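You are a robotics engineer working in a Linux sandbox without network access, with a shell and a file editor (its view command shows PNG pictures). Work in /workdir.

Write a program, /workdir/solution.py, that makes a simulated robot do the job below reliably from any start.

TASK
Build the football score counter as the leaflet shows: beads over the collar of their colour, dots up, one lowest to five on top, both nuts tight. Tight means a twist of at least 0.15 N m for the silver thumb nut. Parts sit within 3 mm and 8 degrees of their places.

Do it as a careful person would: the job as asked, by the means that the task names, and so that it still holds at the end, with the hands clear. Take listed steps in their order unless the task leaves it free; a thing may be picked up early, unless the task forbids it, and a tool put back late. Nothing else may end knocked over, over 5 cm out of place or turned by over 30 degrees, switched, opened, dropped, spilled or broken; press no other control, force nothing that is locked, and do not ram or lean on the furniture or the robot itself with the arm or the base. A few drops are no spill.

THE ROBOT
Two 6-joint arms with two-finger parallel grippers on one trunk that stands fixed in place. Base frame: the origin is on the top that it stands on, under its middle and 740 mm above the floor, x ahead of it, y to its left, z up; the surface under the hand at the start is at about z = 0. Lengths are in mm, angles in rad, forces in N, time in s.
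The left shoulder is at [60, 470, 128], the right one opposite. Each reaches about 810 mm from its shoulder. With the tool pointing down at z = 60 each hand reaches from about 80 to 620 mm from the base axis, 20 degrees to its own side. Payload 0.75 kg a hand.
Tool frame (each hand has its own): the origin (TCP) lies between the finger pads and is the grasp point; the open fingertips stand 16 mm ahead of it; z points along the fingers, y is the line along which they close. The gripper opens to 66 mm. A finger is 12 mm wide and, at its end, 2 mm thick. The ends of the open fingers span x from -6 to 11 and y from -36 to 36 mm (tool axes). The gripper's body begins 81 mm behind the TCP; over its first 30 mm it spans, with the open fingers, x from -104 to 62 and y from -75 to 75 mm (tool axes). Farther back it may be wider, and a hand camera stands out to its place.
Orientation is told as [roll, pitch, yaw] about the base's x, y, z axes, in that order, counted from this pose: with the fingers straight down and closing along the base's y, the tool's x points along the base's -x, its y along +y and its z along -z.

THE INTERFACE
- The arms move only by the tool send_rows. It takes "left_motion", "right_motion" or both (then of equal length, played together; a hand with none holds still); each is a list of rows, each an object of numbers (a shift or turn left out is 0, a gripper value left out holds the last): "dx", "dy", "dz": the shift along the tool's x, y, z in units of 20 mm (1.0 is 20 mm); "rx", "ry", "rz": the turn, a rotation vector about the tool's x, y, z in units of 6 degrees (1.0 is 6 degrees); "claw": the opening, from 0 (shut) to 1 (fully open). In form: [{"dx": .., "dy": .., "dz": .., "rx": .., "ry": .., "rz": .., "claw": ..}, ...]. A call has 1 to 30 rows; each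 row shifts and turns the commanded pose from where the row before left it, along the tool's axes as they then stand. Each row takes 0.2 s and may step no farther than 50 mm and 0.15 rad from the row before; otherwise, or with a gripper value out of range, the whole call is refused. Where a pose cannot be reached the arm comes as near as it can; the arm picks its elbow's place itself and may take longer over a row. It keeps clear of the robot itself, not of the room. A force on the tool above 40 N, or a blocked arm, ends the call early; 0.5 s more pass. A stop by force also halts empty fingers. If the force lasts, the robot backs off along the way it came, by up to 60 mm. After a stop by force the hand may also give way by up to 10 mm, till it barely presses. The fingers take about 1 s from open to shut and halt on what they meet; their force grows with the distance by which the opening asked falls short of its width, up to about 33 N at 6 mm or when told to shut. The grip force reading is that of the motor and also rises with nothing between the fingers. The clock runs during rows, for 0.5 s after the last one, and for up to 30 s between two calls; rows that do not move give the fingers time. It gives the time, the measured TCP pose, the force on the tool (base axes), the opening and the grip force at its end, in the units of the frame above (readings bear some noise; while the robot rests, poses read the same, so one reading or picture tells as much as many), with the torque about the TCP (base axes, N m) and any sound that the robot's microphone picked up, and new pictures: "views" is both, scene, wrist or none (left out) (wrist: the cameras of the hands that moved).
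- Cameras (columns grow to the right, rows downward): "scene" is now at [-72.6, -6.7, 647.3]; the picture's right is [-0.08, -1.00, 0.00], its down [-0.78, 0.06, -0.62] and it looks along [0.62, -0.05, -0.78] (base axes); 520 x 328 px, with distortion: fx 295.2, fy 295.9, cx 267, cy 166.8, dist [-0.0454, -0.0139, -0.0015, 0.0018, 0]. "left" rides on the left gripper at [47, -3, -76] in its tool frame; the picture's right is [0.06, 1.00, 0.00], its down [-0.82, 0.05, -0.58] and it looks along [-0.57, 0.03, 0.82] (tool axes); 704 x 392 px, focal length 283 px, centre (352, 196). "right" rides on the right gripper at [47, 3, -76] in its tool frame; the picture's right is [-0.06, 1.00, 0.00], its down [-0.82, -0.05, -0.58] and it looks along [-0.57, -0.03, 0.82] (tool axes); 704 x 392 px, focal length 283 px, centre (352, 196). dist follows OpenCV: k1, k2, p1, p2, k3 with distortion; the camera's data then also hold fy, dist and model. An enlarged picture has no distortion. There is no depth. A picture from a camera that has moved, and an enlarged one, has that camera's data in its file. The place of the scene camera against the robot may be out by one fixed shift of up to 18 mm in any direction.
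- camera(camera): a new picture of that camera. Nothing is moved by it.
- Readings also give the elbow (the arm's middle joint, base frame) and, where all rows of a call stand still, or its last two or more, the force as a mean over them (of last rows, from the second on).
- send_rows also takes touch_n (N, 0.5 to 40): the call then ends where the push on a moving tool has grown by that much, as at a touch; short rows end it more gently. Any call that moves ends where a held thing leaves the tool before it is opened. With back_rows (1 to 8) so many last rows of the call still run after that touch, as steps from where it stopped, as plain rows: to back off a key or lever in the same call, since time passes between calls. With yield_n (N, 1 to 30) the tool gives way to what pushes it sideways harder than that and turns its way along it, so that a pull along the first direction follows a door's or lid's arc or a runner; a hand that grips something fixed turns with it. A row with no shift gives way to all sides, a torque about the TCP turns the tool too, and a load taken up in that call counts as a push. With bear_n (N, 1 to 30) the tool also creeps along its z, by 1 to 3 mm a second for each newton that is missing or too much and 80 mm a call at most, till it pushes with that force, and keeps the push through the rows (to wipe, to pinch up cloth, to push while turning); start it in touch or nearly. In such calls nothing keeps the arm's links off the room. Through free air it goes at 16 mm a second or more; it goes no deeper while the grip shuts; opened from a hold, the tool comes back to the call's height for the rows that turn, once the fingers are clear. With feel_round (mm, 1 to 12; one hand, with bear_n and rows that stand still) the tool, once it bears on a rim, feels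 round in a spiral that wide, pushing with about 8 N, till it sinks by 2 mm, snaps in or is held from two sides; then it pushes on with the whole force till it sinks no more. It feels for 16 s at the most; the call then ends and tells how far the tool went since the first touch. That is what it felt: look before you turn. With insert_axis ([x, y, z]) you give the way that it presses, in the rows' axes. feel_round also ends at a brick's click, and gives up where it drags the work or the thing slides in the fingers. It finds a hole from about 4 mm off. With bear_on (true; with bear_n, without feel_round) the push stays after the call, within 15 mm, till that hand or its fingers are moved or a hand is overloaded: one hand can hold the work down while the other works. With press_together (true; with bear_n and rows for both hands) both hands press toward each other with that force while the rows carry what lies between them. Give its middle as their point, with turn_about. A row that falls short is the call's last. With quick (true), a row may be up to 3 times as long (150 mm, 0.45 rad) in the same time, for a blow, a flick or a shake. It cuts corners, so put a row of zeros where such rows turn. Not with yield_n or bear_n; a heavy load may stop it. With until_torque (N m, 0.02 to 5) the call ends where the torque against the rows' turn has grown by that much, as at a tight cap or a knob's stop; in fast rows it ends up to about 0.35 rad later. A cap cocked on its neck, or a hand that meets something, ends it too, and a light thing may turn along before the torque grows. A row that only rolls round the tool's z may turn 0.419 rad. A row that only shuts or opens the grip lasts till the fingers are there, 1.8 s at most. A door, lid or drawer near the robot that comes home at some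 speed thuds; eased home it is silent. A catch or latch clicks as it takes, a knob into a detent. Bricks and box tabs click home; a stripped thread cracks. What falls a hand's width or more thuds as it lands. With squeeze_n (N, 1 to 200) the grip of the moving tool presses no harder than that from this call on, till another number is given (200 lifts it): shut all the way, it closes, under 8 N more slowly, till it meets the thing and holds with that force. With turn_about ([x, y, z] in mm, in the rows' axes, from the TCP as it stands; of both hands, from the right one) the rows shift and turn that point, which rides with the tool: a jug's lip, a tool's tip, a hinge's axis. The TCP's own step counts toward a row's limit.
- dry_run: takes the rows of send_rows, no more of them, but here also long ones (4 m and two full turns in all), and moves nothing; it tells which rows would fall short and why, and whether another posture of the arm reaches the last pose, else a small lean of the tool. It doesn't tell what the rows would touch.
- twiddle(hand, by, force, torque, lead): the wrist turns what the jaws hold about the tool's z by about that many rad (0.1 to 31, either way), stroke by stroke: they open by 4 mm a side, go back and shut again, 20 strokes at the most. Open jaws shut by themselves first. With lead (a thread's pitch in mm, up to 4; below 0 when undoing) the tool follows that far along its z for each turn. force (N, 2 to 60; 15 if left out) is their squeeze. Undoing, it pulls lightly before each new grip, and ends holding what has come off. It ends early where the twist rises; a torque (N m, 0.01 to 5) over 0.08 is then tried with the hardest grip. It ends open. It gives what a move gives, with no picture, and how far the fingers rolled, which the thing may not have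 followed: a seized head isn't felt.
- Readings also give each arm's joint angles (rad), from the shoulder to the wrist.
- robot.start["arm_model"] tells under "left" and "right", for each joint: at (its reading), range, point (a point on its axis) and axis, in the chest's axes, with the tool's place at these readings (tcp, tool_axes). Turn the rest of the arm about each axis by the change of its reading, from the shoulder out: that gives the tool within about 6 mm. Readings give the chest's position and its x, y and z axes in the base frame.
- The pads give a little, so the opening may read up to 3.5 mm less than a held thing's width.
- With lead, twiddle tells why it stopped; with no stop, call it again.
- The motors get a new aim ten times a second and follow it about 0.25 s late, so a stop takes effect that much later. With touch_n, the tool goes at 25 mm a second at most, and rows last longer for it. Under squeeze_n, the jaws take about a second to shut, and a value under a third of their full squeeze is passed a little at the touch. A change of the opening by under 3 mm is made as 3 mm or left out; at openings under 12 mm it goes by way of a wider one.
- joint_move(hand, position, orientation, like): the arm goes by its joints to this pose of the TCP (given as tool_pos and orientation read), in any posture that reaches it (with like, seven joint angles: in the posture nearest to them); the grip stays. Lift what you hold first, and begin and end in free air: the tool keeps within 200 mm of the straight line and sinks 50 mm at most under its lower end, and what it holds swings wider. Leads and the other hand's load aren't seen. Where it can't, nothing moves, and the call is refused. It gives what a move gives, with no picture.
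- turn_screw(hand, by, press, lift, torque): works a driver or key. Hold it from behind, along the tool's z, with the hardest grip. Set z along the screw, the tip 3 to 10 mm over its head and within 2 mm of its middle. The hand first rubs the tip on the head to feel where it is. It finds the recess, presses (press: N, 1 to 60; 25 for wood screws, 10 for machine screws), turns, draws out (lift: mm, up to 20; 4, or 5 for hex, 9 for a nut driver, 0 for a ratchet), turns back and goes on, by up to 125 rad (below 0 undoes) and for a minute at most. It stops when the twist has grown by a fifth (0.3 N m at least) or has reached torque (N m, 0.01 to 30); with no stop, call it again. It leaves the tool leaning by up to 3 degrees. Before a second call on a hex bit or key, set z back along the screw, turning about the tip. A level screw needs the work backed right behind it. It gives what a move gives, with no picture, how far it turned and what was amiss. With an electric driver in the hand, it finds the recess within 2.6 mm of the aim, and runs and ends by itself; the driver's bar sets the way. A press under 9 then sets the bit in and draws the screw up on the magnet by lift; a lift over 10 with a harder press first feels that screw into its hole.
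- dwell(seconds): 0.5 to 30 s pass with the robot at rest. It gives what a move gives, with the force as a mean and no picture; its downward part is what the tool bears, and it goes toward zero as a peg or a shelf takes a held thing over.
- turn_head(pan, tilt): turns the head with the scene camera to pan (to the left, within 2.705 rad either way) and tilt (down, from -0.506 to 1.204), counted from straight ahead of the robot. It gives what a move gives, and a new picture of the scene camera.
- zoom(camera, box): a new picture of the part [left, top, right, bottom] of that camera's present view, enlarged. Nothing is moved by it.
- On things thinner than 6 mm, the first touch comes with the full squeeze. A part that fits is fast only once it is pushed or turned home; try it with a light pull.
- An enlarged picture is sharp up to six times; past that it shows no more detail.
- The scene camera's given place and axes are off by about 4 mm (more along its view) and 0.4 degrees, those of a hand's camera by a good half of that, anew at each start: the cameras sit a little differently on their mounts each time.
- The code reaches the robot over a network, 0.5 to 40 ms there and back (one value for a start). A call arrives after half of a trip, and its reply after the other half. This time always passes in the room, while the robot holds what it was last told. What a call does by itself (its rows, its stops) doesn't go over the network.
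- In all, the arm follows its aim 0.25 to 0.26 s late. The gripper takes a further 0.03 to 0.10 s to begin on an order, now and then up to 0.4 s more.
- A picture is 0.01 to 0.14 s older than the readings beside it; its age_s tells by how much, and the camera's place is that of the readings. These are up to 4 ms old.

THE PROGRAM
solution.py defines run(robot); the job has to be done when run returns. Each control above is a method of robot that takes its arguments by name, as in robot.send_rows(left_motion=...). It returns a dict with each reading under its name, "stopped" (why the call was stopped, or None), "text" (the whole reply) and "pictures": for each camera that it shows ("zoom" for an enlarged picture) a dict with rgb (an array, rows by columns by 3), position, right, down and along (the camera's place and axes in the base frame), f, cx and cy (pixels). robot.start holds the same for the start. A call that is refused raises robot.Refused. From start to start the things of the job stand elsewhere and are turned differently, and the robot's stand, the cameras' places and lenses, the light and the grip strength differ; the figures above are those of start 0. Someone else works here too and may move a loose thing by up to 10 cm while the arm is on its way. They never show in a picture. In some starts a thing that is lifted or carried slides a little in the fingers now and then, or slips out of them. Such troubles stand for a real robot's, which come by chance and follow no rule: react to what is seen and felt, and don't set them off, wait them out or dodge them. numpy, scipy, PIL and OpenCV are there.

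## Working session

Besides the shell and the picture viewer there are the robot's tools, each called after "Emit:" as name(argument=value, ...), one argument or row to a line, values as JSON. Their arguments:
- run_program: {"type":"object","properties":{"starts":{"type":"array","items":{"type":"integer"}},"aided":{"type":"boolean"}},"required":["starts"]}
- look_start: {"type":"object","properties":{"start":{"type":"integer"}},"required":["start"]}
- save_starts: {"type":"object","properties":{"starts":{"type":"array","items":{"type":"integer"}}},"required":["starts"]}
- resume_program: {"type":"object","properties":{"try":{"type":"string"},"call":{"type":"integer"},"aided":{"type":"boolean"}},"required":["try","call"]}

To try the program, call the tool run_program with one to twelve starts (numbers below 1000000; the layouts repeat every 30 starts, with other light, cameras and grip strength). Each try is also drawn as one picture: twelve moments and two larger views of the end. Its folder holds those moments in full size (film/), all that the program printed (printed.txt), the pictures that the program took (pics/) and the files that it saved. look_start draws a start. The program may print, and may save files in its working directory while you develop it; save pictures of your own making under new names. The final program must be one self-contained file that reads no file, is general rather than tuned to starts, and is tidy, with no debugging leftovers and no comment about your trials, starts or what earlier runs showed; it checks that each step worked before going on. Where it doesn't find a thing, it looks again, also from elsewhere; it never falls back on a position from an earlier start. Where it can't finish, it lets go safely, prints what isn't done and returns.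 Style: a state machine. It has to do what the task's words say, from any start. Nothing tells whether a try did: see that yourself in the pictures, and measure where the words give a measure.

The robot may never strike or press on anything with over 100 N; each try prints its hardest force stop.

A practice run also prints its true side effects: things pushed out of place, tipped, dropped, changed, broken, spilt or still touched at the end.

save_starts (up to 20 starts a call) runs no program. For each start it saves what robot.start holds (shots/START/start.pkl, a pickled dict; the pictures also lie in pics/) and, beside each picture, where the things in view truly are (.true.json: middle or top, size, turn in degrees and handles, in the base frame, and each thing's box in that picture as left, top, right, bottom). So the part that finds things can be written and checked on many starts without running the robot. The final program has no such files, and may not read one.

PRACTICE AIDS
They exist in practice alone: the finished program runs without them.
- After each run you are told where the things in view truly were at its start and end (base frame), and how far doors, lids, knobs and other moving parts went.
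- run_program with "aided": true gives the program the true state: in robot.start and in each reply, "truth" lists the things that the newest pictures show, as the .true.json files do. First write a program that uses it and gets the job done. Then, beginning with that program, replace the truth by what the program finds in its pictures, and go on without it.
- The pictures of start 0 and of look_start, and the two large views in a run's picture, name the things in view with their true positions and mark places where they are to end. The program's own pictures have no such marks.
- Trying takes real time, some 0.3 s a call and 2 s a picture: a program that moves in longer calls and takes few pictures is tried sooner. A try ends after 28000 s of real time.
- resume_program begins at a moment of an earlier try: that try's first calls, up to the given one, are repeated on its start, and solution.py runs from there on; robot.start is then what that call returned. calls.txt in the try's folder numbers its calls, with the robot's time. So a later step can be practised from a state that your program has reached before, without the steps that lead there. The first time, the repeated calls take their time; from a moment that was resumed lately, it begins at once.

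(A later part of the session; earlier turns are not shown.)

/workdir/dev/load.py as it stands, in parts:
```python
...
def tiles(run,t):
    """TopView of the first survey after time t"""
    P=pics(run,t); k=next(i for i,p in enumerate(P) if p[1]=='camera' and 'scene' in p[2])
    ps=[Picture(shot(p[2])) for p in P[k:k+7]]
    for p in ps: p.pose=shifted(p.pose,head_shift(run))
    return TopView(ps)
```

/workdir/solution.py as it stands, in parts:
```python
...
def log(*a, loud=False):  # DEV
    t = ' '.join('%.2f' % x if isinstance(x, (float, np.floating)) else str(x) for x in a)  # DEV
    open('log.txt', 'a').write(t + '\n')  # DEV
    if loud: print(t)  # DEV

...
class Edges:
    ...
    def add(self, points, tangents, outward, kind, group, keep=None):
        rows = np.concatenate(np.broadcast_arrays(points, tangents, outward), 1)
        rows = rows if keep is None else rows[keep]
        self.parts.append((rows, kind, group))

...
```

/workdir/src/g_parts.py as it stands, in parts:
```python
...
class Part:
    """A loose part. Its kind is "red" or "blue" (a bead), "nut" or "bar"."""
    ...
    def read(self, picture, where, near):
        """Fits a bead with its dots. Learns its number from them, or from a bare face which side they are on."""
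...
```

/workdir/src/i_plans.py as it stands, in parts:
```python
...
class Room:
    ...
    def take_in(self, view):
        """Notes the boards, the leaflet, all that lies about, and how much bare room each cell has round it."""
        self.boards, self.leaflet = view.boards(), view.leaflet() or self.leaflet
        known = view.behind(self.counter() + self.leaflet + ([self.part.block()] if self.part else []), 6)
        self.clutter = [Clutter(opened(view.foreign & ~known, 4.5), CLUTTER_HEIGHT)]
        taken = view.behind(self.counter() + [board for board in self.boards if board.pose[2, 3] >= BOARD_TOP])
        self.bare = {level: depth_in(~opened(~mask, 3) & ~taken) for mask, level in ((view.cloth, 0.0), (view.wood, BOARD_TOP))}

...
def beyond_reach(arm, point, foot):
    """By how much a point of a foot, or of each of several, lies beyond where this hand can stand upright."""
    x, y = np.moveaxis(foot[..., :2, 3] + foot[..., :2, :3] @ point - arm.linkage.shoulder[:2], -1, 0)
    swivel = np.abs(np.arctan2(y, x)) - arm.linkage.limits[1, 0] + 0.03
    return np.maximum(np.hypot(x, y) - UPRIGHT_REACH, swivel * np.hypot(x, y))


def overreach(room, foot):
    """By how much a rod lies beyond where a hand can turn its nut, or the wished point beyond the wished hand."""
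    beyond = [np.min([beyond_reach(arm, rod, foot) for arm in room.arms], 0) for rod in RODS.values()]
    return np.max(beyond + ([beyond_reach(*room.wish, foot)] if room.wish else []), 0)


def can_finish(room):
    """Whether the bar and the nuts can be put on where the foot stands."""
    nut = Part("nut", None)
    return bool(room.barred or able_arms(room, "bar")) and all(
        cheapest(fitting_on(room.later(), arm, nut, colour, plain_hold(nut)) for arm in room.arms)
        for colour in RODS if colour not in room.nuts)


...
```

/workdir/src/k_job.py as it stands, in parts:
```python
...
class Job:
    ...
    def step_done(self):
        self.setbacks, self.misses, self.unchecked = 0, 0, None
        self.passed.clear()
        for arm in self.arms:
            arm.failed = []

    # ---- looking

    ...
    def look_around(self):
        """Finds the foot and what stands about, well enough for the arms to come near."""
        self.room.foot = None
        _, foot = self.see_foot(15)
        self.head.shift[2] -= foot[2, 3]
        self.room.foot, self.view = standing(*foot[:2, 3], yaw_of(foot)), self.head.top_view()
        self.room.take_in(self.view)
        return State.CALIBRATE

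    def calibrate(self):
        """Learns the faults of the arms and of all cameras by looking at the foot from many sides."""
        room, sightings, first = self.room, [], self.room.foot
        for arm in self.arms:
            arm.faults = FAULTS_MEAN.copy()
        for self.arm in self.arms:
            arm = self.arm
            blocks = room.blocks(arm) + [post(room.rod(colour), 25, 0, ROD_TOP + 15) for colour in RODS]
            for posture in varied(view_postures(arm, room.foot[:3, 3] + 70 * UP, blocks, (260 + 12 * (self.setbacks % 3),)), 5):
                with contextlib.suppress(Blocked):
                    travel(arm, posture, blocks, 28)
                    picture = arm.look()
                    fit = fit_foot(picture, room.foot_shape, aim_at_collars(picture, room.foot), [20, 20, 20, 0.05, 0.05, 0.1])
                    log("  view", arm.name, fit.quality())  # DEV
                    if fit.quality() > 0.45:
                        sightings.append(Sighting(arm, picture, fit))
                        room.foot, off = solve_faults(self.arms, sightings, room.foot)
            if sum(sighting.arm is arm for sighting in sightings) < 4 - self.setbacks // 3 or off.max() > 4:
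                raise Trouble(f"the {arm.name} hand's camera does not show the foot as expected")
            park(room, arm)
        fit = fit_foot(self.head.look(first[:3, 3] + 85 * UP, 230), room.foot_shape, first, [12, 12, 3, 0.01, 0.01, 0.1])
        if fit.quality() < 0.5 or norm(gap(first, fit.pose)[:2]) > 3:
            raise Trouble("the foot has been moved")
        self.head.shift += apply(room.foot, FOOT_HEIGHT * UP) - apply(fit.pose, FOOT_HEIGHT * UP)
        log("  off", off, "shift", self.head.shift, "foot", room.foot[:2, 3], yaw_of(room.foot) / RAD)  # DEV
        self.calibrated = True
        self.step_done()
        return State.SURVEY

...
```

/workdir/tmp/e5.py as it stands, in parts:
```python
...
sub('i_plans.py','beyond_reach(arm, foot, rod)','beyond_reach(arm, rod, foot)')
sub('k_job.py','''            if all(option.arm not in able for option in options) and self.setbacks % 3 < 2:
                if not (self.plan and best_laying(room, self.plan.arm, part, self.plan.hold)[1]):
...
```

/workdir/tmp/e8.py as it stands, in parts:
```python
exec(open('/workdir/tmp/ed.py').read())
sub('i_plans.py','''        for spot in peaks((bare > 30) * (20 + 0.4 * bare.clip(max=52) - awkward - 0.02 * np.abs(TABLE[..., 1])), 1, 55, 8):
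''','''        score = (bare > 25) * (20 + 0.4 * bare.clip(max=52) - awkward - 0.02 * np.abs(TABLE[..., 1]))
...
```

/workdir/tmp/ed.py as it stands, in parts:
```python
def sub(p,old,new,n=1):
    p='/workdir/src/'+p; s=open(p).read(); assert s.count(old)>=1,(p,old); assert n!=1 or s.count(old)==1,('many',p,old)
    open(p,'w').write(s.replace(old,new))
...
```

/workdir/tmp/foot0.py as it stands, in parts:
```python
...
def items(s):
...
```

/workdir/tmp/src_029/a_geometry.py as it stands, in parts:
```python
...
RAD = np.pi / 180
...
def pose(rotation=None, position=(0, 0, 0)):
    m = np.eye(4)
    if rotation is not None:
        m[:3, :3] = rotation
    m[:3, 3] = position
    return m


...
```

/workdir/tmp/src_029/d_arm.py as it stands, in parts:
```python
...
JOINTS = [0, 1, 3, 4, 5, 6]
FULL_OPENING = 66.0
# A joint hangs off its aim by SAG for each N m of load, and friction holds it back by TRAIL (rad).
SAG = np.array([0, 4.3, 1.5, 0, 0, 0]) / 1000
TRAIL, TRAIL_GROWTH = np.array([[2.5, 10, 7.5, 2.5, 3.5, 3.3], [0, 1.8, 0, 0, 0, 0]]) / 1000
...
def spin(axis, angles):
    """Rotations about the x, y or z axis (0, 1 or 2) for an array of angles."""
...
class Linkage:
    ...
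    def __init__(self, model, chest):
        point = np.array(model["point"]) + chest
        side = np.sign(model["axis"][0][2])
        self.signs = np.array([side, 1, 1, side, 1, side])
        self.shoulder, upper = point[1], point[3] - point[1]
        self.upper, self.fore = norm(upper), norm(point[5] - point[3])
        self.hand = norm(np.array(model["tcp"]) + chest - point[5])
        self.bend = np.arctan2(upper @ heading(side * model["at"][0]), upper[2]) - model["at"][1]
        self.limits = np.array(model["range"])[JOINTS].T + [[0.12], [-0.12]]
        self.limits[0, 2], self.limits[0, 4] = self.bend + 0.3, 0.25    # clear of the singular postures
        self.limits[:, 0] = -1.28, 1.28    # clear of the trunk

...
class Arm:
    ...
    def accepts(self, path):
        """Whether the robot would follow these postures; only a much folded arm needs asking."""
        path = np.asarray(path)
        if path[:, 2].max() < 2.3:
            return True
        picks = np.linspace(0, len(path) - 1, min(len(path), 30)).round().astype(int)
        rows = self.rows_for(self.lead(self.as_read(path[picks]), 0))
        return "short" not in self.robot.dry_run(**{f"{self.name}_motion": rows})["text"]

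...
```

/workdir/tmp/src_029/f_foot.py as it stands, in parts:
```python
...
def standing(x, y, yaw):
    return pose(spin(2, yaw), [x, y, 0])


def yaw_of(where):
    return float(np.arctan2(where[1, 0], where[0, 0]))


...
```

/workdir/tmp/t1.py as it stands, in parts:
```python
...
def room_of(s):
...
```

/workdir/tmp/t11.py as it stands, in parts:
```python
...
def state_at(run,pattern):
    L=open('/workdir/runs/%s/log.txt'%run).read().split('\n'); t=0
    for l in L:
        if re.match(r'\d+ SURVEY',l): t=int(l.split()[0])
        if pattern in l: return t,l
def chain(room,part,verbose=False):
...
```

```bash
cd /workdir && cat > tmp/t14.py <<'EOF'
exec(open('/workdir/tmp/t11.py').read().split("\nif __name__=='__main__':\n  rng")[0])
run='029_start100'; s=100
room=room_of(s%30); room.stacks=dict(red=5,blue=5); foot=room.foot
st=state_at(run,'seen bar'); v=tiles(run,st[0])
p=Part('bar',pose(spin(2,-8*RAD),[239,231,17])); room.part=p; room.take_in(v)
for a in room.arms: a.linkage.limits[:,0]=-float(sys.argv[1]),float(sys.argv[1])
rng=np.random.default_rng(0); bad=0
for k in range(24):
    room.foot=standing(rng.uniform(215,275),rng.uniform(-55,-20),rng.uniform(-35,35)*RAD)
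    if not can_finish(room): continue
    c=chain(room,p); bad+='LOOP' in c; print(room.foot[:2,3].round(),round(yaw_of(room.foot)/RAD),c[:3] if 'LOOP' not in c else 'LOOP')
print(bad)
EOF
(python tmp/t14.py 1.28 > tmp/o0 & python tmp/t14.py 1.31 > tmp/o1; wait; paste tmp/o0 tmp/o1 | tr -d "'" | column -t -s$'\t'); python - <<'EOF'
import json
for s in range(30):
    T={t['name']:t for c in('scene','left','right') for t in json.load(open(f'/workdir/shots/{s}/pics/000_{c}.true.json'))['things']}
    f=[t for n,t in T.items() if 'foot' in n and 'ball' not in n][0]; b=[t for n,t in T.items() if 'bar' in n]
    print(s,[round(x) for x in f['centre'][:2]],round(f['yaw']),[[round(x) for x in t['centre']]+[round(t['yaw'])] for t in b],end=' | ')
EOF
```

```text
0 [305, 29] -93 [[395, 230, 23, -90]] | 1 [267, 67] -89 [[396, 273, 16, 127]] | 2 [302, 8] -21 [[440, 314, 14, -158]] | 3 [305, 89] -88 [[382, 297, 15, 90]] | 4 [255, -45] -99 [[379, 166, 18, -167]] | 5 [320, -90] 162 [[444, 205, 16, -132]] | 6 [253, 42] -16 [[339, 212, 14, -27]] | 7 [265, -33] 130 [[437, 259, 14, 174]] | 8 [264, 27] 120 [[432, 256, 19, 138]] | 9 [346, -32] 95 [[462, 79, 7, 97]] | 10 [240, -34] -166 [[234, 231, 19, -8]] | 11 [260, 20] -90 [[345, 230, 23, -90]] | 12 [233, -37] 82 [[295, 180, 23, -90]] | 13 [275, 55] -90 [[345, 280, 23, -90]] | 14 [289, 76] -34 [[420, 168, 7, 98]] | 15 [337, 11] -84 [[470, 271, 7, 82]] | 16 [289, 51] -16 [[434, 359, 14, -39]] | 17 [277, 67] -171 [[312, 282, 20, -52]] | 18 [356, 1] 7 [[380, 264, 23, -145]] | 19 [161, 62] 127 [[295, 280, 23, -90]] | 20 [347, 11] 31 [[469, 225, 7, -83]] | 21 [350, -48] -164 [[444, 271, 15, 33]] | 22 [328, -53] -166 [[436, 237, 14, 140]] | 23 [189, 46] 7 [[295, 230, 23, -90]] | 24 [327, -28] 89 [[374, 248, 20, -120]] | 25 [298, 91] 166 [[395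, 280, 23, -90]] | 26 [288, -22] -96 [[347, 173, 23, -92]] | 27 [321, 78] 153 [[394, 240, 23, 93]] | 28 [298, 41] 8 [[415, 321, 15, 180]] | 29 [310, 56] -102 [[405, 377, 12, 137]] | bash: column: command not found
```

```bash
cd /workdir && paste tmp/o0 tmp/o1 | tr -d "'"
```

```text
[253. -46.] -32 [l->220,144 t0, R(47)]	[253. -46.] -32 [L(13)]
[251. -29.] 3 [l->220,144 t0, r->220,-229 t0, R(10)]	[216. -27.] 29 [L(11)]
[271. -26.] -35 [L(11)]	[251. -29.] 3 [L(14)]
[266. -54.] 16 [l->220,144 t0, r->220,-229 t0, R(10)]	[271. -26.] -35 [L(11)]
[233. -40.] -33 [l->220,144 t0, R(38)]	[266. -54.] 16 [l->133,22 t15, R(28)]
[252. -42.] 35 [L(13)]	[226. -25.] 3 [L(11)]
[274. -31.] 11 LOOP	[233. -40.] -33 [l->220,144 t0, R(38)]
[256. -41.] -26 [l->220,144 t0, R(48)]	[222. -32.] 10 LOOP
[258. -37.] -13 [l->220,144 t0, R(50)]	[252. -42.] 35 [L(13)]
[244. -24.] 30 [L(12)]	[274. -31.] 11 [l->133,22 t15, R(38)]
[236. -35.] -12 [l->220,144 t0, R(39)]	[256. -41.] -26 [L(13)]
[251. -43.] -8 [l->220,144 t0, R(47)]	[258. -37.] -13 [L(13)]
[268. -47.] 9 LOOP	[244. -24.] 30 [L(12)]
[235. -50.] -3 [l->220,144 t0, R(38)]	[236. -35.] -12 [l->220,144 t0, R(38)]
[263. -47.] -31 [L(13)]	[251. -43.] -8 [l->220,144 t0, R(47)]
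[239. -48.] -29 [l->220,144 t0, R(39)]	[268. -47.] 9 [l->133,22 t15, R(28)]
[250. -45.] 12 [l->220,144 t0, r->220,-229 t0, R(10)]	[220. -26.] 20 [L(11)]
2	[229. -24.] -31 [L(11)]
	[235. -50.] -3 [l->220,144 t0, R(38)]
	[263. -47.] -31 [L(13)]
	[239. -48.] -29 [l->220,144 t0, R(38)]
	[250. -45.] 12 [l->220,144 t0, r->220,-229 t0, R(9)]
	[227. -22.] -9 [L(10)]
	[221. -33.] 30 [L(12)]
	1
```

```bash
cd /workdir && cat > tmp/e9.py <<'EOF'
exec(open('/workdir/tmp/ed.py').read())
sub('d_arm.py','self.bend + 0.3, 0.25','self.bend + 0.23, 0.25')
sub('d_arm.py','self.limits[:, 0] = -1.28, 1.28','self.limits[:, 0] = -SWIVEL, SWIVEL')
sub('d_arm.py','FULL_OPENING = 66.0\n','FULL_OPENING = 66.0\nSWIVEL = 1.31    # so far the shoulder may turn toward the trunk\n')
sub('d_arm.py','''only a much folded arm needs asking."""
        path = np.asarray(path)
        if path[:, 2].max() < 2.3:''','''only an arm that is much folded or swivelled needs asking."""
        path = np.asarray(path)
        if path[:, 2].max() < 2.3 and np.abs(path[:, 0]).max() < SWIVEL - 0.05:''')
sub('i_plans.py','np.abs(np.arctan2(y, x)) - arm.linkage.limits[1, 0] + 0.03','np.abs(np.arctan2(y, x)) - SWIVEL + 0.06')
sub('k_job.py','''        self.calibrated = True
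''','''        for arm in self.arms:
            arm.linkage.limits[:, 0] = arm.faults[0] - SWIVEL, arm.faults[0] + SWIVEL
        self.calibrated = True
''')
sub('k_job.py','''        room.take_in(self.view)
        if self.arm.part:
''','''        room.take_in(self.view)
        log("  at", room.foot[:2, 3], yaw_of(room.foot) / RAD, "over", overreach(room, room.foot))  # DEV
        if self.arm.part:
''')
EOF
python tmp/e9.py && python build.py dev && python -m pyflakes solution.py 2>&1 | head; python -c "import ast;ast.parse(open('/workdir/solution.py').read())"
```

```text
2430 lines
python3.13: No module named pyflakes
```

```bash
cd /workdir && cat > tmp/lint.py <<'EOF'
import ast,symtable,builtins,sys,re,collections
src=open('/workdir/solution.py').read(); top=symtable.symtable(src,'s','exec')
G={s.get_name() for s in top.get_symbols() if s.is_assigned() or s.is_imported() or s.is_namespace()}
used=set()
def walk(t,path):
    for s in t.get_symbols():
        n=s.get_name()
        if s.is_referenced() and (s.is_global() or t is top):
            used.add(n)
            if n not in G and not hasattr(builtins,n): print('UNDEFINED',path,n)
    if t.get_type()=='function':
        def refd(t,n): return any((n in c.get_identifiers() and c.lookup(n).is_free() and (c.lookup(n).is_referenced() or refd(c,n))) for c in t.get_children())
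        for s in t.get_symbols():
            n=s.get_name()
            if s.is_local() and not s.is_referenced() and not refd(t,n) and n not in('_','self') and not n.startswith('.'): print('unused local',path,n)
    for c in t.get_children(): walk(c,path+'.'+c.get_name())
walk(top,'')
print('unused globals',G-used-{'run'})
tree=ast.parse(src); attrs=collections.Counter(n.attr for n in ast.walk(tree) if isinstance(n,ast.Attribute) and isinstance(n.ctx,ast.Load))
stored={n.attr for n in ast.walk(tree) if isinstance(n,ast.Attribute) and isinstance(n.ctx,ast.Store)}
meths={f.name for c in ast.walk(tree) if isinstance(c,ast.ClassDef) for f in c.body if isinstance(f,ast.FunctionDef)}
print('unused attrs/methods',{m for m in meths|stored if m not in attrs and not m.startswith('__')})
print('long lines',sum(len(l)>120 for l in src.split('\n') if '# DEV' not in l),max(len(l) for l in src.split('\n') if '# DEV' not in l))
EOF
python tmp/lint.py; cat build.py
```

```text
unused local .Picture.behind grow
unused local .Edges.outline.genexpr lag
unused local .spread_poses base
unused local .Linkage.jacobian here
unused local .finger_points opening
unused local .finger_points thick
unused local .box_points pitch
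unused local .arm_blocks tool
unused local .find_route inward
unused local .blobs least
unused local .blobs stats
unused local .blobs centres
unused local .aim_at_collars least
unused local .solve_faults.misses faults
unused local .solve_faults.misses where
unused local .turns_near turn
unused local .turns_near cone
unused local .patches least
unused local .patches labels
unused local .Room.things arm
unused local .Room.take_in taken
unused local .next_rods room
unused local .able_arms holds
unused local .overreach rod
unused local .drags.free foot
unused local .best_shift holds
unused local .sight_postures tip
unused local .sight_postures side
unused local .next_bead_shows nearest
unused local .twist_home press
unused local .Job.__init__ readings
unused local .Job.check seats
unused globals set()
unused attrs/methods {'start_nut', 'run_down', 'give_up', 'choose_grasp', 'find_part', 'signs', 'survey', 'shift_foot', 'look_around', 'calibrate', 'pick', 'reach_nut', 'tighten', 'thread'}
long lines 22 131
"""usage: build.py [dev script ...]; with none, the final program (DEV lines stripped)"""
import glob,sys,re
text=''.join(open(f).read().rstrip('\n')+'\n\n' for f in sorted(glob.glob('/workdir/src/*.py'))).rstrip('\n')+'\n'
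if len(sys.argv)>1:
    for f in [a for a in sys.argv[1:] if a!='dev']: text+='\n\n'+open(f).read()
else:
    text=''.join(l for l in text.splitlines(True) if not l.rstrip().endswith('# DEV'))
compile(text,'solution.py','exec')
open('/workdir/solution.py','w').write(text); print(text.count('\n'),'lines')
```

Emit:
run_program(
  starts=[104,105,106,107,112,114,115,116,117,118,119,130],
)

```text
start 104: the program crashed; ended at 9 s after 13 calls; force stops 0; side effects: none; picture: runs/030_start104/film.png
truly, at the start (base frame, mm): score counter foot middle [289.0, 76.0, 94.0], turned -34.0 degrees; red number one bead middle [222.0, 243.0, 17.0], turned -172.0 degrees; red number two bead middle [196.0, 388.0, 17.0], turned 14.0 degrees; red number three bead middle [406.0, 350.0, 9.0], turned 51.0 degrees; red number four bead middle [321.0, 357.0, 17.0], turned -62.0 degrees; red number five bead middle [194.0, 303.0, 17.0], turned -90.0 degrees; blue number one bead middle [302.0, -76.0, 17.0], turned -14.0 degrees; blue number two bead middle [360.0, -204.0, 17.0], turned -44.0 degrees; blue number three bead middle [198.0, -140.0, 17.0], turned -37.0 degrees; blue number four bead middle [235.0, -248.0, 17.0], turned -33.0 degrees; blue number five bead middle [380.0, -112.0, 17.0], turned -37.0 degrees; counter end bar middle [420.0, 168.0, 7.0], turned 98.0 degrees; silver thumb nut middle [298.0, 295.0, 18.0], turned 113.0 degrees; silver thumb nut middle [215.0, -194.0, 18.0], turned 56.0 degrees; red bead board middle [280.0, 280.0, 8.0], turned -90.0 degrees; blue bead board middle [293.0, -140.0, 4.0], turned -84.0 degrees
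truly, at the end (base frame, mm): score counter foot middle [289.0, 76.0, 94.0], turned -34.0 degrees; red number one bead middle [222.0, 243.0, 17.0], turned -172.0 degrees; red number two bead middle [196.0, 388.0, 17.0], turned 14.0 degrees; red number three bead middle [406.0, 350.0, 9.0], turned 51.0 degrees; red number four bead middle [321.0, 357.0, 17.0], turned -62.0 degrees; red number five bead middle [194.0, 303.0, 17.0], turned -90.0 degrees; blue number one bead middle [302.0, -76.0, 17.0], turned -14.0 degrees; blue number two bead middle [360.0, -204.0, 17.0], turned -44.0 degrees; blue number three bead middle [198.0, -140.0, 17.0], turned -37.0 degrees; blue number four bead middle [235.0, -248.0, 17.0], turned -33.0 degrees; blue number five bead middle [380.0, -112.0, 17.0], turned -37.0 degrees; counter end bar middle [420.0, 168.0, 7.0], turned 98.0 degrees; silver thumb nut middle [298.0, 295.0, 18.0], turned 113.0 degrees; silver thumb nut middle [215.0, -194.0, 18.0], turned 56.0 degrees; table football ball middle [300.0, -384.0, 22.0], turned 110.0 degrees; small ball dish middle [300.0, -384.0, 10.0], turned -70.0 degrees
Traceback (most recent call last):
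  File "solution.py", line 2430, in run
    Job(robot).run()
    ~~~~~~~~~~~~~~^^
  File "solution.py", line 2004, in run
    state = getattr(self, state.name.lower())()
  File "solution.py", line 2070, in look_around
    _, foot = self.see_foot(15)
              ~~~~~~~~~~~~~^^^^
  File "solution.py", line 2046, in see_foot
    fit = fit_foot(picture, self.room.foot_shape, guess, [12, 12, leeway, 0.01, 0.01, 0.1])
  File "solution.py", line 1016, in fit_foot
    best = poses[np.argmax(score_poses(picture, ends, poses, max(1, round(pitch / 2))) - 0.005 * off ** 2)]
                           ~~~~~~~~~~~^^^^^^^^^^^^^^^^^^^^^^^^^^^^^^^^^^^^^^^^^^^^^^^^
  File "solution.py", line 294, in score_poses
    match = np.where(edges.group == "calm", -np.hypot(grain[..., 0], grain[..., 1]), match)
ValueError: operands could not be broadcast together with shapes (359,) (9,196) (9,196)

start 105: the program crashed; ended at 9 s after 13 calls; force stops 0; side effects: none; picture: runs/030_start105/film.png
truly, at the start (base frame, mm): score counter foot middle [337.0, 11.0, 94.0], turned -84.0 degrees; red number one bead middle [309.0, 182.0, 17.0], turned -73.0 degrees; red number two bead middle [274.0, 249.0, 17.0], turned -27.0 degrees; red number three bead middle [370.0, 168.0, 17.0], turned 96.0 degrees; red number four bead middle [384.0, 235.0, 17.0], turned 68.0 degrees; red number five bead middle [315.0, 352.0, 13.0], turned 88.0 degrees; blue number one bead middle [429.0, -75.0, 14.0], turned 48.0 degrees; blue number two bead middle [407.0, -199.0, 17.0], turned 160.0 degrees; blue number three bead middle [283.0, -98.0, 17.0], turned 132.0 degrees; blue number four bead middle [237.0, -264.0, 17.0], turned 56.0 degrees; blue number five bead middle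 [342.0, -140.0, 17.0], turned -94.0 degrees; counter end bar middle [470.0, 271.0, 7.0], turned 82.0 degrees; silver thumb nut middle [380.0, 319.0, 18.0], turned -74.0 degrees; silver thumb nut middle [368.0, -266.0, 18.0], turned 77.0 degrees; blue bead board middle [330.0, -190.0, 4.0], turned -90.0 degrees; red bead board middle [327.0, 230.0, 8.0], turned -91.0 degrees
truly, at the end (base frame, mm): score counter foot middle [337.0, 11.0, 94.0], turned -84.0 degrees; red number one bead middle [309.0, 182.0, 17.0], turned -73.0 degrees; red number two bead middle [274.0, 249.0, 17.0], turned -27.0 degrees; red number three bead middle [370.0, 168.0, 17.0], turned 96.0 degrees; red number four bead middle [384.0, 235.0, 17.0], turned 68.0 degrees; red number five bead middle [315.0, 352.0, 13.0], turned 88.0 degrees; blue number one bead middle [429.0, -75.0, 14.0], turned 48.0 degrees; blue number two bead middle [407.0, -199.0, 17.0], turned 160.0 degrees; blue number three bead middle [283.0, -98.0, 17.0], turned 132.0 degrees; blue number four bead middle [237.0, -264.0, 17.0], turned 56.0 degrees; blue number five bead middle [342.0, -140.0, 17.0], turned -94.0 degrees; counter end bar middle [470.0, 271.0, 7.0], turned 82.0 degrees; silver thumb nut middle [380.0, 319.0, 18.0], turned -74.0 degrees; silver thumb nut middle [368.0, -266.0, 18.0], turned 77.0 degrees; red-striped towel middle [396.0, 471.0, 20.0], its own corners [[491.0, 548.0, 2.0], [424.0, 463.0, 1.0], [333.0, 393.0, 1.0], [349.0, 580.0, 1.0]], 24% lying open; table football ball middle [447.0, -377.0, 22.0], turned 123.0 degrees
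Traceback (most recent call last):
  File "solution.py", line 2430, in run
    Job(robot).run()
    ~~~~~~~~~~~~~~^^
  File "solution.py", line 2004, in run
    state = getattr(self, state.name.lower())()
  File "solution.py", line 2070, in look_around
    _, foot = self.see_foot(15)
              ~~~~~~~~~~~~~^^^^
  File "solution.py", line 2046, in see_foot
    fit = fit_foot(picture, self.room.foot_shape, guess, [12, 12, leeway, 0.01, 0.01, 0.1])
  File "solution.py", line 1016, in fit_foot
    best = poses[np.argmax(score_poses(picture, ends, poses, max(1, round(pitch / 2))) - 0.005 * off ** 2)]
                           ~~~~~~~~~~~^^^^^^^^^^^^^^^^^^^^^^^^^^^^^^^^^^^^^^^^^^^^^^^^
  File "solution.py", line 294, in score_poses
    match = np.where(edges.group == "calm", -np.hypot(grain[..., 0], grain[..., 1]), match)
ValueError: operands could not be broadcast together with shapes (413,) (5,197) (5,197)

start 106: the program crashed; ended at 9 s after 13 calls; force stops 0; side effects: none; picture: runs/030_start106/film.png
truly, at the start (base frame, mm): score counter foot middle [289.0, 51.0, 94.0], turned -16.0 degrees; red number one bead middle [295.0, 184.0, 17.0], turned 9.0 degrees; red number two bead middle [227.0, 314.0, 14.0], turned 35.0 degrees; red number three bead middle [356.0, 249.0, 17.0], turned -132.0 degrees; red number four bead middle [335.0, 350.0, 17.0], turned -90.0 degrees; red number five bead middle [261.0, 238.0, 17.0], turned -109.0 degrees; blue number one bead middle [351.0, -110.0, 17.0], turned -130.0 degrees; blue number two bead middle [348.0, -52.0, 17.0], turned -116.0 degrees; blue number three bead middle [235.0, -74.0, 17.0], turned -96.0 degrees; blue number four bead middle [310.0, -172.0, 17.0], turned -138.0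 degrees; blue number five bead middle [428.0, -69.0, 15.0], turned -88.0 degrees; counter end bar middle [434.0, 359.0, 14.0], turned -39.0 degrees; silver thumb nut middle [381.0, 160.0, 12.0], turned 141.0 degrees; silver thumb nut middle [247.0, -167.0, 18.0], turned -70.0 degrees; red bead board middle [330.0, 280.0, 8.0], turned -90.0 degrees; blue bead board middle [328.0, -151.0, 4.0], turned -88.0 degrees
truly, at the end (base frame, mm): score counter foot middle [289.0, 51.0, 94.0], turned -16.0 degrees; red number one bead middle [295.0, 184.0, 17.0], turned 9.0 degrees; red number two bead middle [227.0, 314.0, 14.0], turned 35.0 degrees; red number three bead middle [356.0, 249.0, 17.0], turned -132.0 degrees; red number four bead middle [335.0, 350.0, 17.0], turned -90.0 degrees; red number five bead middle [261.0, 238.0, 17.0], turned -109.0 degrees; blue number one bead middle [351.0, -110.0, 17.0], turned -130.0 degrees; blue number two bead middle [348.0, -52.0, 17.0], turned -116.0 degrees; blue number three bead middle [235.0, -74.0, 17.0], turned -96.0 degrees; blue number four bead middle [310.0, -172.0, 17.0], turned -138.0 degrees; blue number five bead middle [428.0, -69.0, 15.0], turned -88.0 degrees; counter end bar middle [434.0, 359.0, 14.0], turned -39.0 degrees; silver thumb nut middle [381.0, 160.0, 12.0], turned 141.0 degrees; silver thumb nut middle [247.0, -167.0, 18.0], turned -70.0 degrees; red-striped towel middle [396.0, 521.0, 20.0], its own corners [[491.0, 598.0, 2.0], [424.0, 513.0, 1.0], [333.0, 443.0, 1.0], [349.0, 630.0, 1.0]], 24% lying open; table football ball middle [445.0, -365.0, 22.0], turned 65.0 degrees
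Traceback (most recent call last):
  File "solution.py", line 2430, in run
    Job(robot).run()
    ~~~~~~~~~~~~~~^^
  File "solution.py", line 2004, in run
    state = getattr(self, state.name.lower())()
  File "solution.py", line 2070, in look_around
    _, foot = self.see_foot(15)
              ~~~~~~~~~~~~~^^^^
  File "solution.py", line 2046, in see_foot
    fit = fit_foot(picture, self.room.foot_shape, guess, [12, 12, leeway, 0.01, 0.01, 0.1])
  File "solution.py", line 1016, in fit_foot
    best = poses[np.argmax(score_poses(picture, ends, poses, max(1, round(pitch / 2))) - 0.005 * off ** 2)]
                           ~~~~~~~~~~~^^^^^^^^^^^^^^^^^^^^^^^^^^^^^^^^^^^^^^^^^^^^^^^^
  File "solution.py", line 294, in score_poses
    match = np.where(edges.group == "calm", -np.hypot(grain[..., 0], grain[..., 1]), match)
ValueError: operands could not be broadcast together with shapes (355,) (9,198) (9,198)

start 107: the program crashed; ended at 9 s after 13 calls; force stops 0; side effects: none; picture: runs/030_start107/film.png
truly, at the start (base frame, mm): score counter foot middle [277.0, 67.0, 94.0], turned -171.0 degrees; red number one bead middle [175.0, 201.0, 14.0], turned -55.0 degrees; red number two bead middle [194.0, 362.0, 17.0], turned -57.0 degrees; red number three bead middle [390.0, 164.0, 9.0], turned 111.0 degrees; red number four bead middle [482.0, 309.0, 9.0], turned -134.0 degrees; red number five bead middle [177.0, 294.0, 14.0], turned -87.0 degrees; blue number one bead middle [196.0, -209.0, 17.0], turned -106.0 degrees; blue number two bead middle [373.0, -66.0, 17.0], turned -117.0 degrees; blue number three bead middle [382.0, -154.0, 15.0], turned 30.0 degrees; blue number four bead middle [272.0, -95.0, 17.0], turned -1.0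 degrees; blue number five bead middle [293.0, -21.0, 14.0], turned -45.0 degrees; counter end bar middle [312.0, 282.0, 20.0], turned -52.0 degrees; silver thumb nut middle [329.0, 191.0, 18.0], turned 171.0 degrees; silver thumb nut middle [170.0, -64.0, 12.0], turned 105.0 degrees; blue bead board middle [280.0, -140.0, 4.0], turned -90.0 degrees; red bead board middle [280.0, 280.0, 8.0], turned -90.0 degrees
truly, at the end (base frame, mm): score counter foot middle [277.0, 67.0, 94.0], turned -171.0 degrees; red number one bead middle [175.0, 201.0, 14.0], turned -55.0 degrees; red number two bead middle [194.0, 362.0, 17.0], turned -57.0 degrees; red number three bead middle [390.0, 164.0, 9.0], turned 111.0 degrees; red number four bead middle [482.0, 309.0, 9.0], turned -134.0 degrees; red number five bead middle [177.0, 294.0, 14.0], turned -87.0 degrees; blue number one bead middle [196.0, -209.0, 17.0], turned -106.0 degrees; blue number two bead middle [373.0, -66.0, 17.0], turned -117.0 degrees; blue number three bead middle [382.0, -154.0, 15.0], turned 30.0 degrees; blue number four bead middle [272.0, -95.0, 17.0], turned -1.0 degrees; blue number five bead middle [293.0, -21.0, 14.0], turned -45.0 degrees; counter end bar middle [312.0, 282.0, 20.0], turned -52.0 degrees; silver thumb nut middle [329.0, 191.0, 18.0], turned 171.0 degrees; silver thumb nut middle [170.0, -64.0, 12.0], turned 105.0 degrees; table football ball middle [305.0, -310.0, 22.0], turned 94.0 degrees; red-striped towel middle [346.0, 521.0, 20.0], its own corners [[441.0, 598.0, 2.0], [374.0, 513.0, 1.0], [283.0, 443.0, 1.0], [299.0, 630.0, 1.0]], 24% lying open
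Traceback (most recent call last):
  File "solution.py", line 2430, in run
    Job(robot).run()
    ~~~~~~~~~~~~~~^^
  File "solution.py", line 2004, in run
    state = getattr(self, state.name.lower())()
  File "solution.py", line 2070, in look_around
    _, foot = self.see_foot(15)
              ~~~~~~~~~~~~~^^^^
  File "solution.py", line 2046, in see_foot
    fit = fit_foot(picture, self.room.foot_shape, guess, [12, 12, leeway, 0.01, 0.01, 0.1])
  File "solution.py", line 1016, in fit_foot
    best = poses[np.argmax(score_poses(picture, ends, poses, max(1, round(pitch / 2))) - 0.005 * off ** 2)]
                           ~~~~~~~~~~~^^^^^^^^^^^^^^^^^^^^^^^^^^^^^^^^^^^^^^^^^^^^^^^^
  File "solution.py", line 294, in score_poses
    match = np.where(edges.group == "calm", -np.hypot(grain[..., 0], grain[..., 1]), match)
ValueError: operands could not be broadcast together with shapes (376,) (9,193) (9,193)

start 112: the program crashed; ended at 9 s after 13 calls; force stops 0; side effects: none; picture: runs/030_start112/film.png
truly, at the start (base frame, mm): score counter foot middle [328.0, -53.0, 94.0], turned -166.0 degrees; red number one bead middle [252.0, 127.0, 17.0], turned -135.0 degrees; red number two bead middle [290.0, 300.0, 14.0], turned 173.0 degrees; red number three bead middle [480.0, 79.0, 9.0], turned 68.0 degrees; red number four bead middle [335.0, 250.0, 17.0], turned -90.0 degrees; red number five bead middle [283.0, 211.0, 17.0], turned -8.0 degrees; blue number one bead middle [321.0, -225.0, 17.0], turned 96.0 degrees; blue number two bead middle [236.0, -333.0, 17.0], turned 87.0 degrees; blue number three bead middle [410.0, -212.0, 17.0], turned 167.0 degrees; blue number four bead middle [407.0, -269.0, 17.0], turned 106.0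 degrees; blue number five bead middle [397.0, -341.0, 17.0], turned -148.0 degrees; counter end bar middle [436.0, 237.0, 14.0], turned 140.0 degrees; silver thumb nut middle [344.0, 97.0, 18.0], turned -96.0 degrees; silver thumb nut middle [323.0, -291.0, 18.0], turned 158.0 degrees; blue bead board middle [330.0, -240.0, 4.0], turned -90.0 degrees; red bead board middle [330.0, 180.0, 8.0], turned -90.0 degrees
truly, at the end (base frame, mm): score counter foot middle [328.0, -53.0, 94.0], turned -166.0 degrees; red number one bead middle [252.0, 127.0, 17.0], turned -135.0 degrees; red number two bead middle [290.0, 300.0, 14.0], turned 173.0 degrees; red number three bead middle [480.0, 79.0, 9.0], turned 68.0 degrees; red number four bead middle [335.0, 250.0, 17.0], turned -90.0 degrees; red number five bead middle [283.0, 211.0, 17.0], turned -8.0 degrees; blue number one bead middle [321.0, -225.0, 17.0], turned 96.0 degrees; blue number two bead middle [236.0, -333.0, 17.0], turned 87.0 degrees; blue number three bead middle [410.0, -212.0, 17.0], turned 167.0 degrees; blue number four bead middle [407.0, -269.0, 17.0], turned 106.0 degrees; blue number five bead middle [397.0, -341.0, 17.0], turned -148.0 degrees; counter end bar middle [436.0, 237.0, 14.0], turned 140.0 degrees; silver thumb nut middle [344.0, 97.0, 18.0], turned -96.0 degrees; silver thumb nut middle [323.0, -291.0, 18.0], turned 158.0 degrees; table football ball middle [368.0, -476.0, 22.0], turned 110.0 degrees; red-striped towel middle [396.0, 421.0, 20.0], its own corners [[491.0, 498.0, 2.0], [424.0, 413.0, 1.0], [333.0, 343.0, 1.0], [349.0, 530.0, 1.0]], 24% lying open
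Traceback (most recent call last):
  File "solution.py", line 2430, in run
    Job(robot).run()
    ~~~~~~~~~~~~~~^^
  File "solution.py", line 2004, in run
    state = getattr(self, state.name.lower())()
  File "solution.py", line 2070, in look_around
    _, foot = self.see_foot(15)
              ~~~~~~~~~~~~~^^^^
  File "solution.py", line 2046, in see_foot
    fit = fit_foot(picture, self.room.foot_shape, guess, [12, 12, leeway, 0.01, 0.01, 0.1])
  File "solution.py", line 1016, in fit_foot
    best = poses[np.argmax(score_poses(picture, ends, poses, max(1, round(pitch / 2))) - 0.005 * off ** 2)]
                           ~~~~~~~~~~~^^^^^^^^^^^^^^^^^^^^^^^^^^^^^^^^^^^^^^^^^^^^^^^^
  File "solution.py", line 294, in score_poses
    match = np.where(edges.group == "calm", -np.hypot(grain[..., 0], grain[..., 1]), match)
ValueError: operands could not be broadcast together with shapes (375,) (5,198) (5,198)

start 114: the program crashed; ended at 9 s after 13 calls; force stops 0; side effects: none; picture: runs/030_start114/film.png
truly, at the start (base frame, mm): score counter foot middle [327.0, -28.0, 94.0], turned 89.0 degrees; red number one bead middle [270.0, 110.0, 17.0], turned -90.0 degrees; red number two bead middle [294.0, 175.0, 17.0], turned -159.0 degrees; red number three bead middle [467.0, 80.0, 9.0], turned -169.0 degrees; red number four bead middle [462.0, 141.0, 9.0], turned 148.0 degrees; red number five bead middle [253.0, 299.0, 14.0], turned 104.0 degrees; blue number one bead middle [422.0, -164.0, 17.0], turned -145.0 degrees; blue number two bead middle [286.0, -235.0, 17.0], turned 43.0 degrees; blue number three bead middle [363.0, -144.0, 17.0], turned -141.0 degrees; blue number four bead middle [392.0, -268.0, 17.0], turned 119.0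 degrees; blue number five bead middle [248.0, -320.0, 17.0], turned -1.0 degrees; counter end bar middle [374.0, 248.0, 20.0], turned -120.0 degrees; silver thumb nut middle [379.0, 98.0, 18.0], turned -179.0 degrees; silver thumb nut middle [243.0, -184.0, 18.0], turned 89.0 degrees; red bead board middle [330.0, 180.0, 8.0], turned -90.0 degrees; blue bead board middle [333.0, -237.0, 4.0], turned -89.0 degrees
truly, at the end (base frame, mm): score counter foot middle [327.0, -28.0, 94.0], turned 89.0 degrees; red number one bead middle [270.0, 110.0, 17.0], turned -90.0 degrees; red number two bead middle [294.0, 175.0, 17.0], turned -159.0 degrees; red number three bead middle [467.0, 80.0, 9.0], turned -169.0 degrees; red number four bead middle [462.0, 141.0, 9.0], turned 148.0 degrees; red number five bead middle [253.0, 299.0, 14.0], turned 104.0 degrees; blue number one bead middle [422.0, -164.0, 17.0], turned -145.0 degrees; blue number two bead middle [286.0, -235.0, 17.0], turned 43.0 degrees; blue number three bead middle [363.0, -144.0, 17.0], turned -141.0 degrees; blue number four bead middle [392.0, -268.0, 17.0], turned 119.0 degrees; blue number five bead middle [248.0, -320.0, 17.0], turned -1.0 degrees; counter end bar middle [374.0, 248.0, 20.0], turned -120.0 degrees; silver thumb nut middle [379.0, 98.0, 18.0], turned -179.0 degrees; silver thumb nut middle [243.0, -184.0, 18.0], turned 89.0 degrees; red-striped towel middle [396.0, 421.0, 20.0], its own corners [[491.0, 498.0, 2.0], [424.0, 413.0, 1.0], [333.0, 343.0, 1.0], [349.0, 530.0, 1.0]], 24% lying open; table football ball middle [451.0, -407.0, 22.0], turned 106.0 degrees
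Traceback (most recent call last):
  File "solution.py", line 2430, in run
    Job(robot).run()
    ~~~~~~~~~~~~~~^^
  File "solution.py", line 2004, in run
    state = getattr(self, state.name.lower())()
  File "solution.py", line 2070, in look_around
    _, foot = self.see_foot(15)
              ~~~~~~~~~~~~~^^^^
  File "solution.py", line 2046, in see_foot
    fit = fit_foot(picture, self.room.foot_shape, guess, [12, 12, leeway, 0.01, 0.01, 0.1])
  File "solution.py", line 1016, in fit_foot
    best = poses[np.argmax(score_poses(picture, ends, poses, max(1, round(pitch / 2))) - 0.005 * off ** 2)]
                           ~~~~~~~~~~~^^^^^^^^^^^^^^^^^^^^^^^^^^^^^^^^^^^^^^^^^^^^^^^^
  File "solution.py", line 294, in score_poses
    match = np.where(edges.group == "calm", -np.hypot(grain[..., 0], grain[..., 1]), match)
ValueError: operands could not be broadcast together with shapes (413,) (5,197) (5,197)

start 115: the program crashed; ended at 10 s after 13 calls; force stops 0; side effects: none; picture: runs/030_start115/film.png
truly, at the start (base frame, mm): score counter foot middle [298.0, 91.0, 94.0], turned 166.0 degrees; red number one bead middle [322.0, 396.0, 15.0], turned -70.0 degrees; red number two bead middle [246.0, 384.0, 17.0], turned 25.0 degrees; red number three bead middle [433.0, 186.0, 14.0], turned 154.0 degrees; red number four bead middle [480.0, 361.0, 9.0], turned 45.0 degrees; red number five bead middle [249.0, 327.0, 17.0], turned -64.0 degrees; blue number one bead middle [414.0, -127.0, 17.0], turned -30.0 degrees; blue number two bead middle [312.0, -77.0, 17.0], turned -142.0 degrees; blue number three bead middle [245.0, -47.0, 17.0], turned 136.0 degrees; blue number four bead middle [307.0, -208.0, 17.0], turned 157.0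 degrees; blue number five bead middle [249.0, -199.0, 17.0], turned 158.0 degrees; counter end bar middle [395.0, 280.0, 23.0], turned -90.0 degrees; silver thumb nut middle [328.0, 279.0, 18.0], turned -146.0 degrees; silver thumb nut middle [422.0, -180.0, 18.0], turned -110.0 degrees; red bead board middle [330.0, 280.0, 8.0], turned -90.0 degrees; blue bead board middle [330.0, -140.0, 4.0], turned -90.0 degrees
truly, at the end (base frame, mm): score counter foot middle [298.0, 91.0, 94.0], turned 166.0 degrees; red number one bead middle [322.0, 396.0, 15.0], turned -70.0 degrees; red number two bead middle [246.0, 384.0, 17.0], turned 25.0 degrees; red number three bead middle [433.0, 186.0, 14.0], turned 154.0 degrees; red number four bead middle [480.0, 361.0, 9.0], turned 45.0 degrees; red number five bead middle [249.0, 327.0, 17.0], turned -64.0 degrees; blue number one bead middle [414.0, -127.0, 17.0], turned -30.0 degrees; blue number two bead middle [312.0, -77.0, 17.0], turned -142.0 degrees; blue number three bead middle [245.0, -47.0, 17.0], turned 136.0 degrees; blue number four bead middle [307.0, -208.0, 17.0], turned 157.0 degrees; blue number five bead middle [249.0, -199.0, 17.0], turned 158.0 degrees; counter end bar middle [395.0, 280.0, 23.0], turned -90.0 degrees; silver thumb nut middle [328.0, 279.0, 18.0], turned -146.0 degrees; silver thumb nut middle [422.0, -180.0, 18.0], turned -110.0 degrees; red-striped towel middle [396.0, 521.0, 20.0], its own corners [[491.0, 598.0, 2.0], [424.0, 513.0, 1.0], [333.0, 443.0, 1.0], [349.0, 630.0, 1.0]], 24% lying open; red bead board middle [330.0, 280.0, 8.0], turned -90.0 degrees
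Traceback (most recent call last):
  File "solution.py", line 2430, in run
    Job(robot).run()
    ~~~~~~~~~~~~~~^^
  File "solution.py", line 2004, in run
    state = getattr(self, state.name.lower())()
  File "solution.py", line 2070, in look_around
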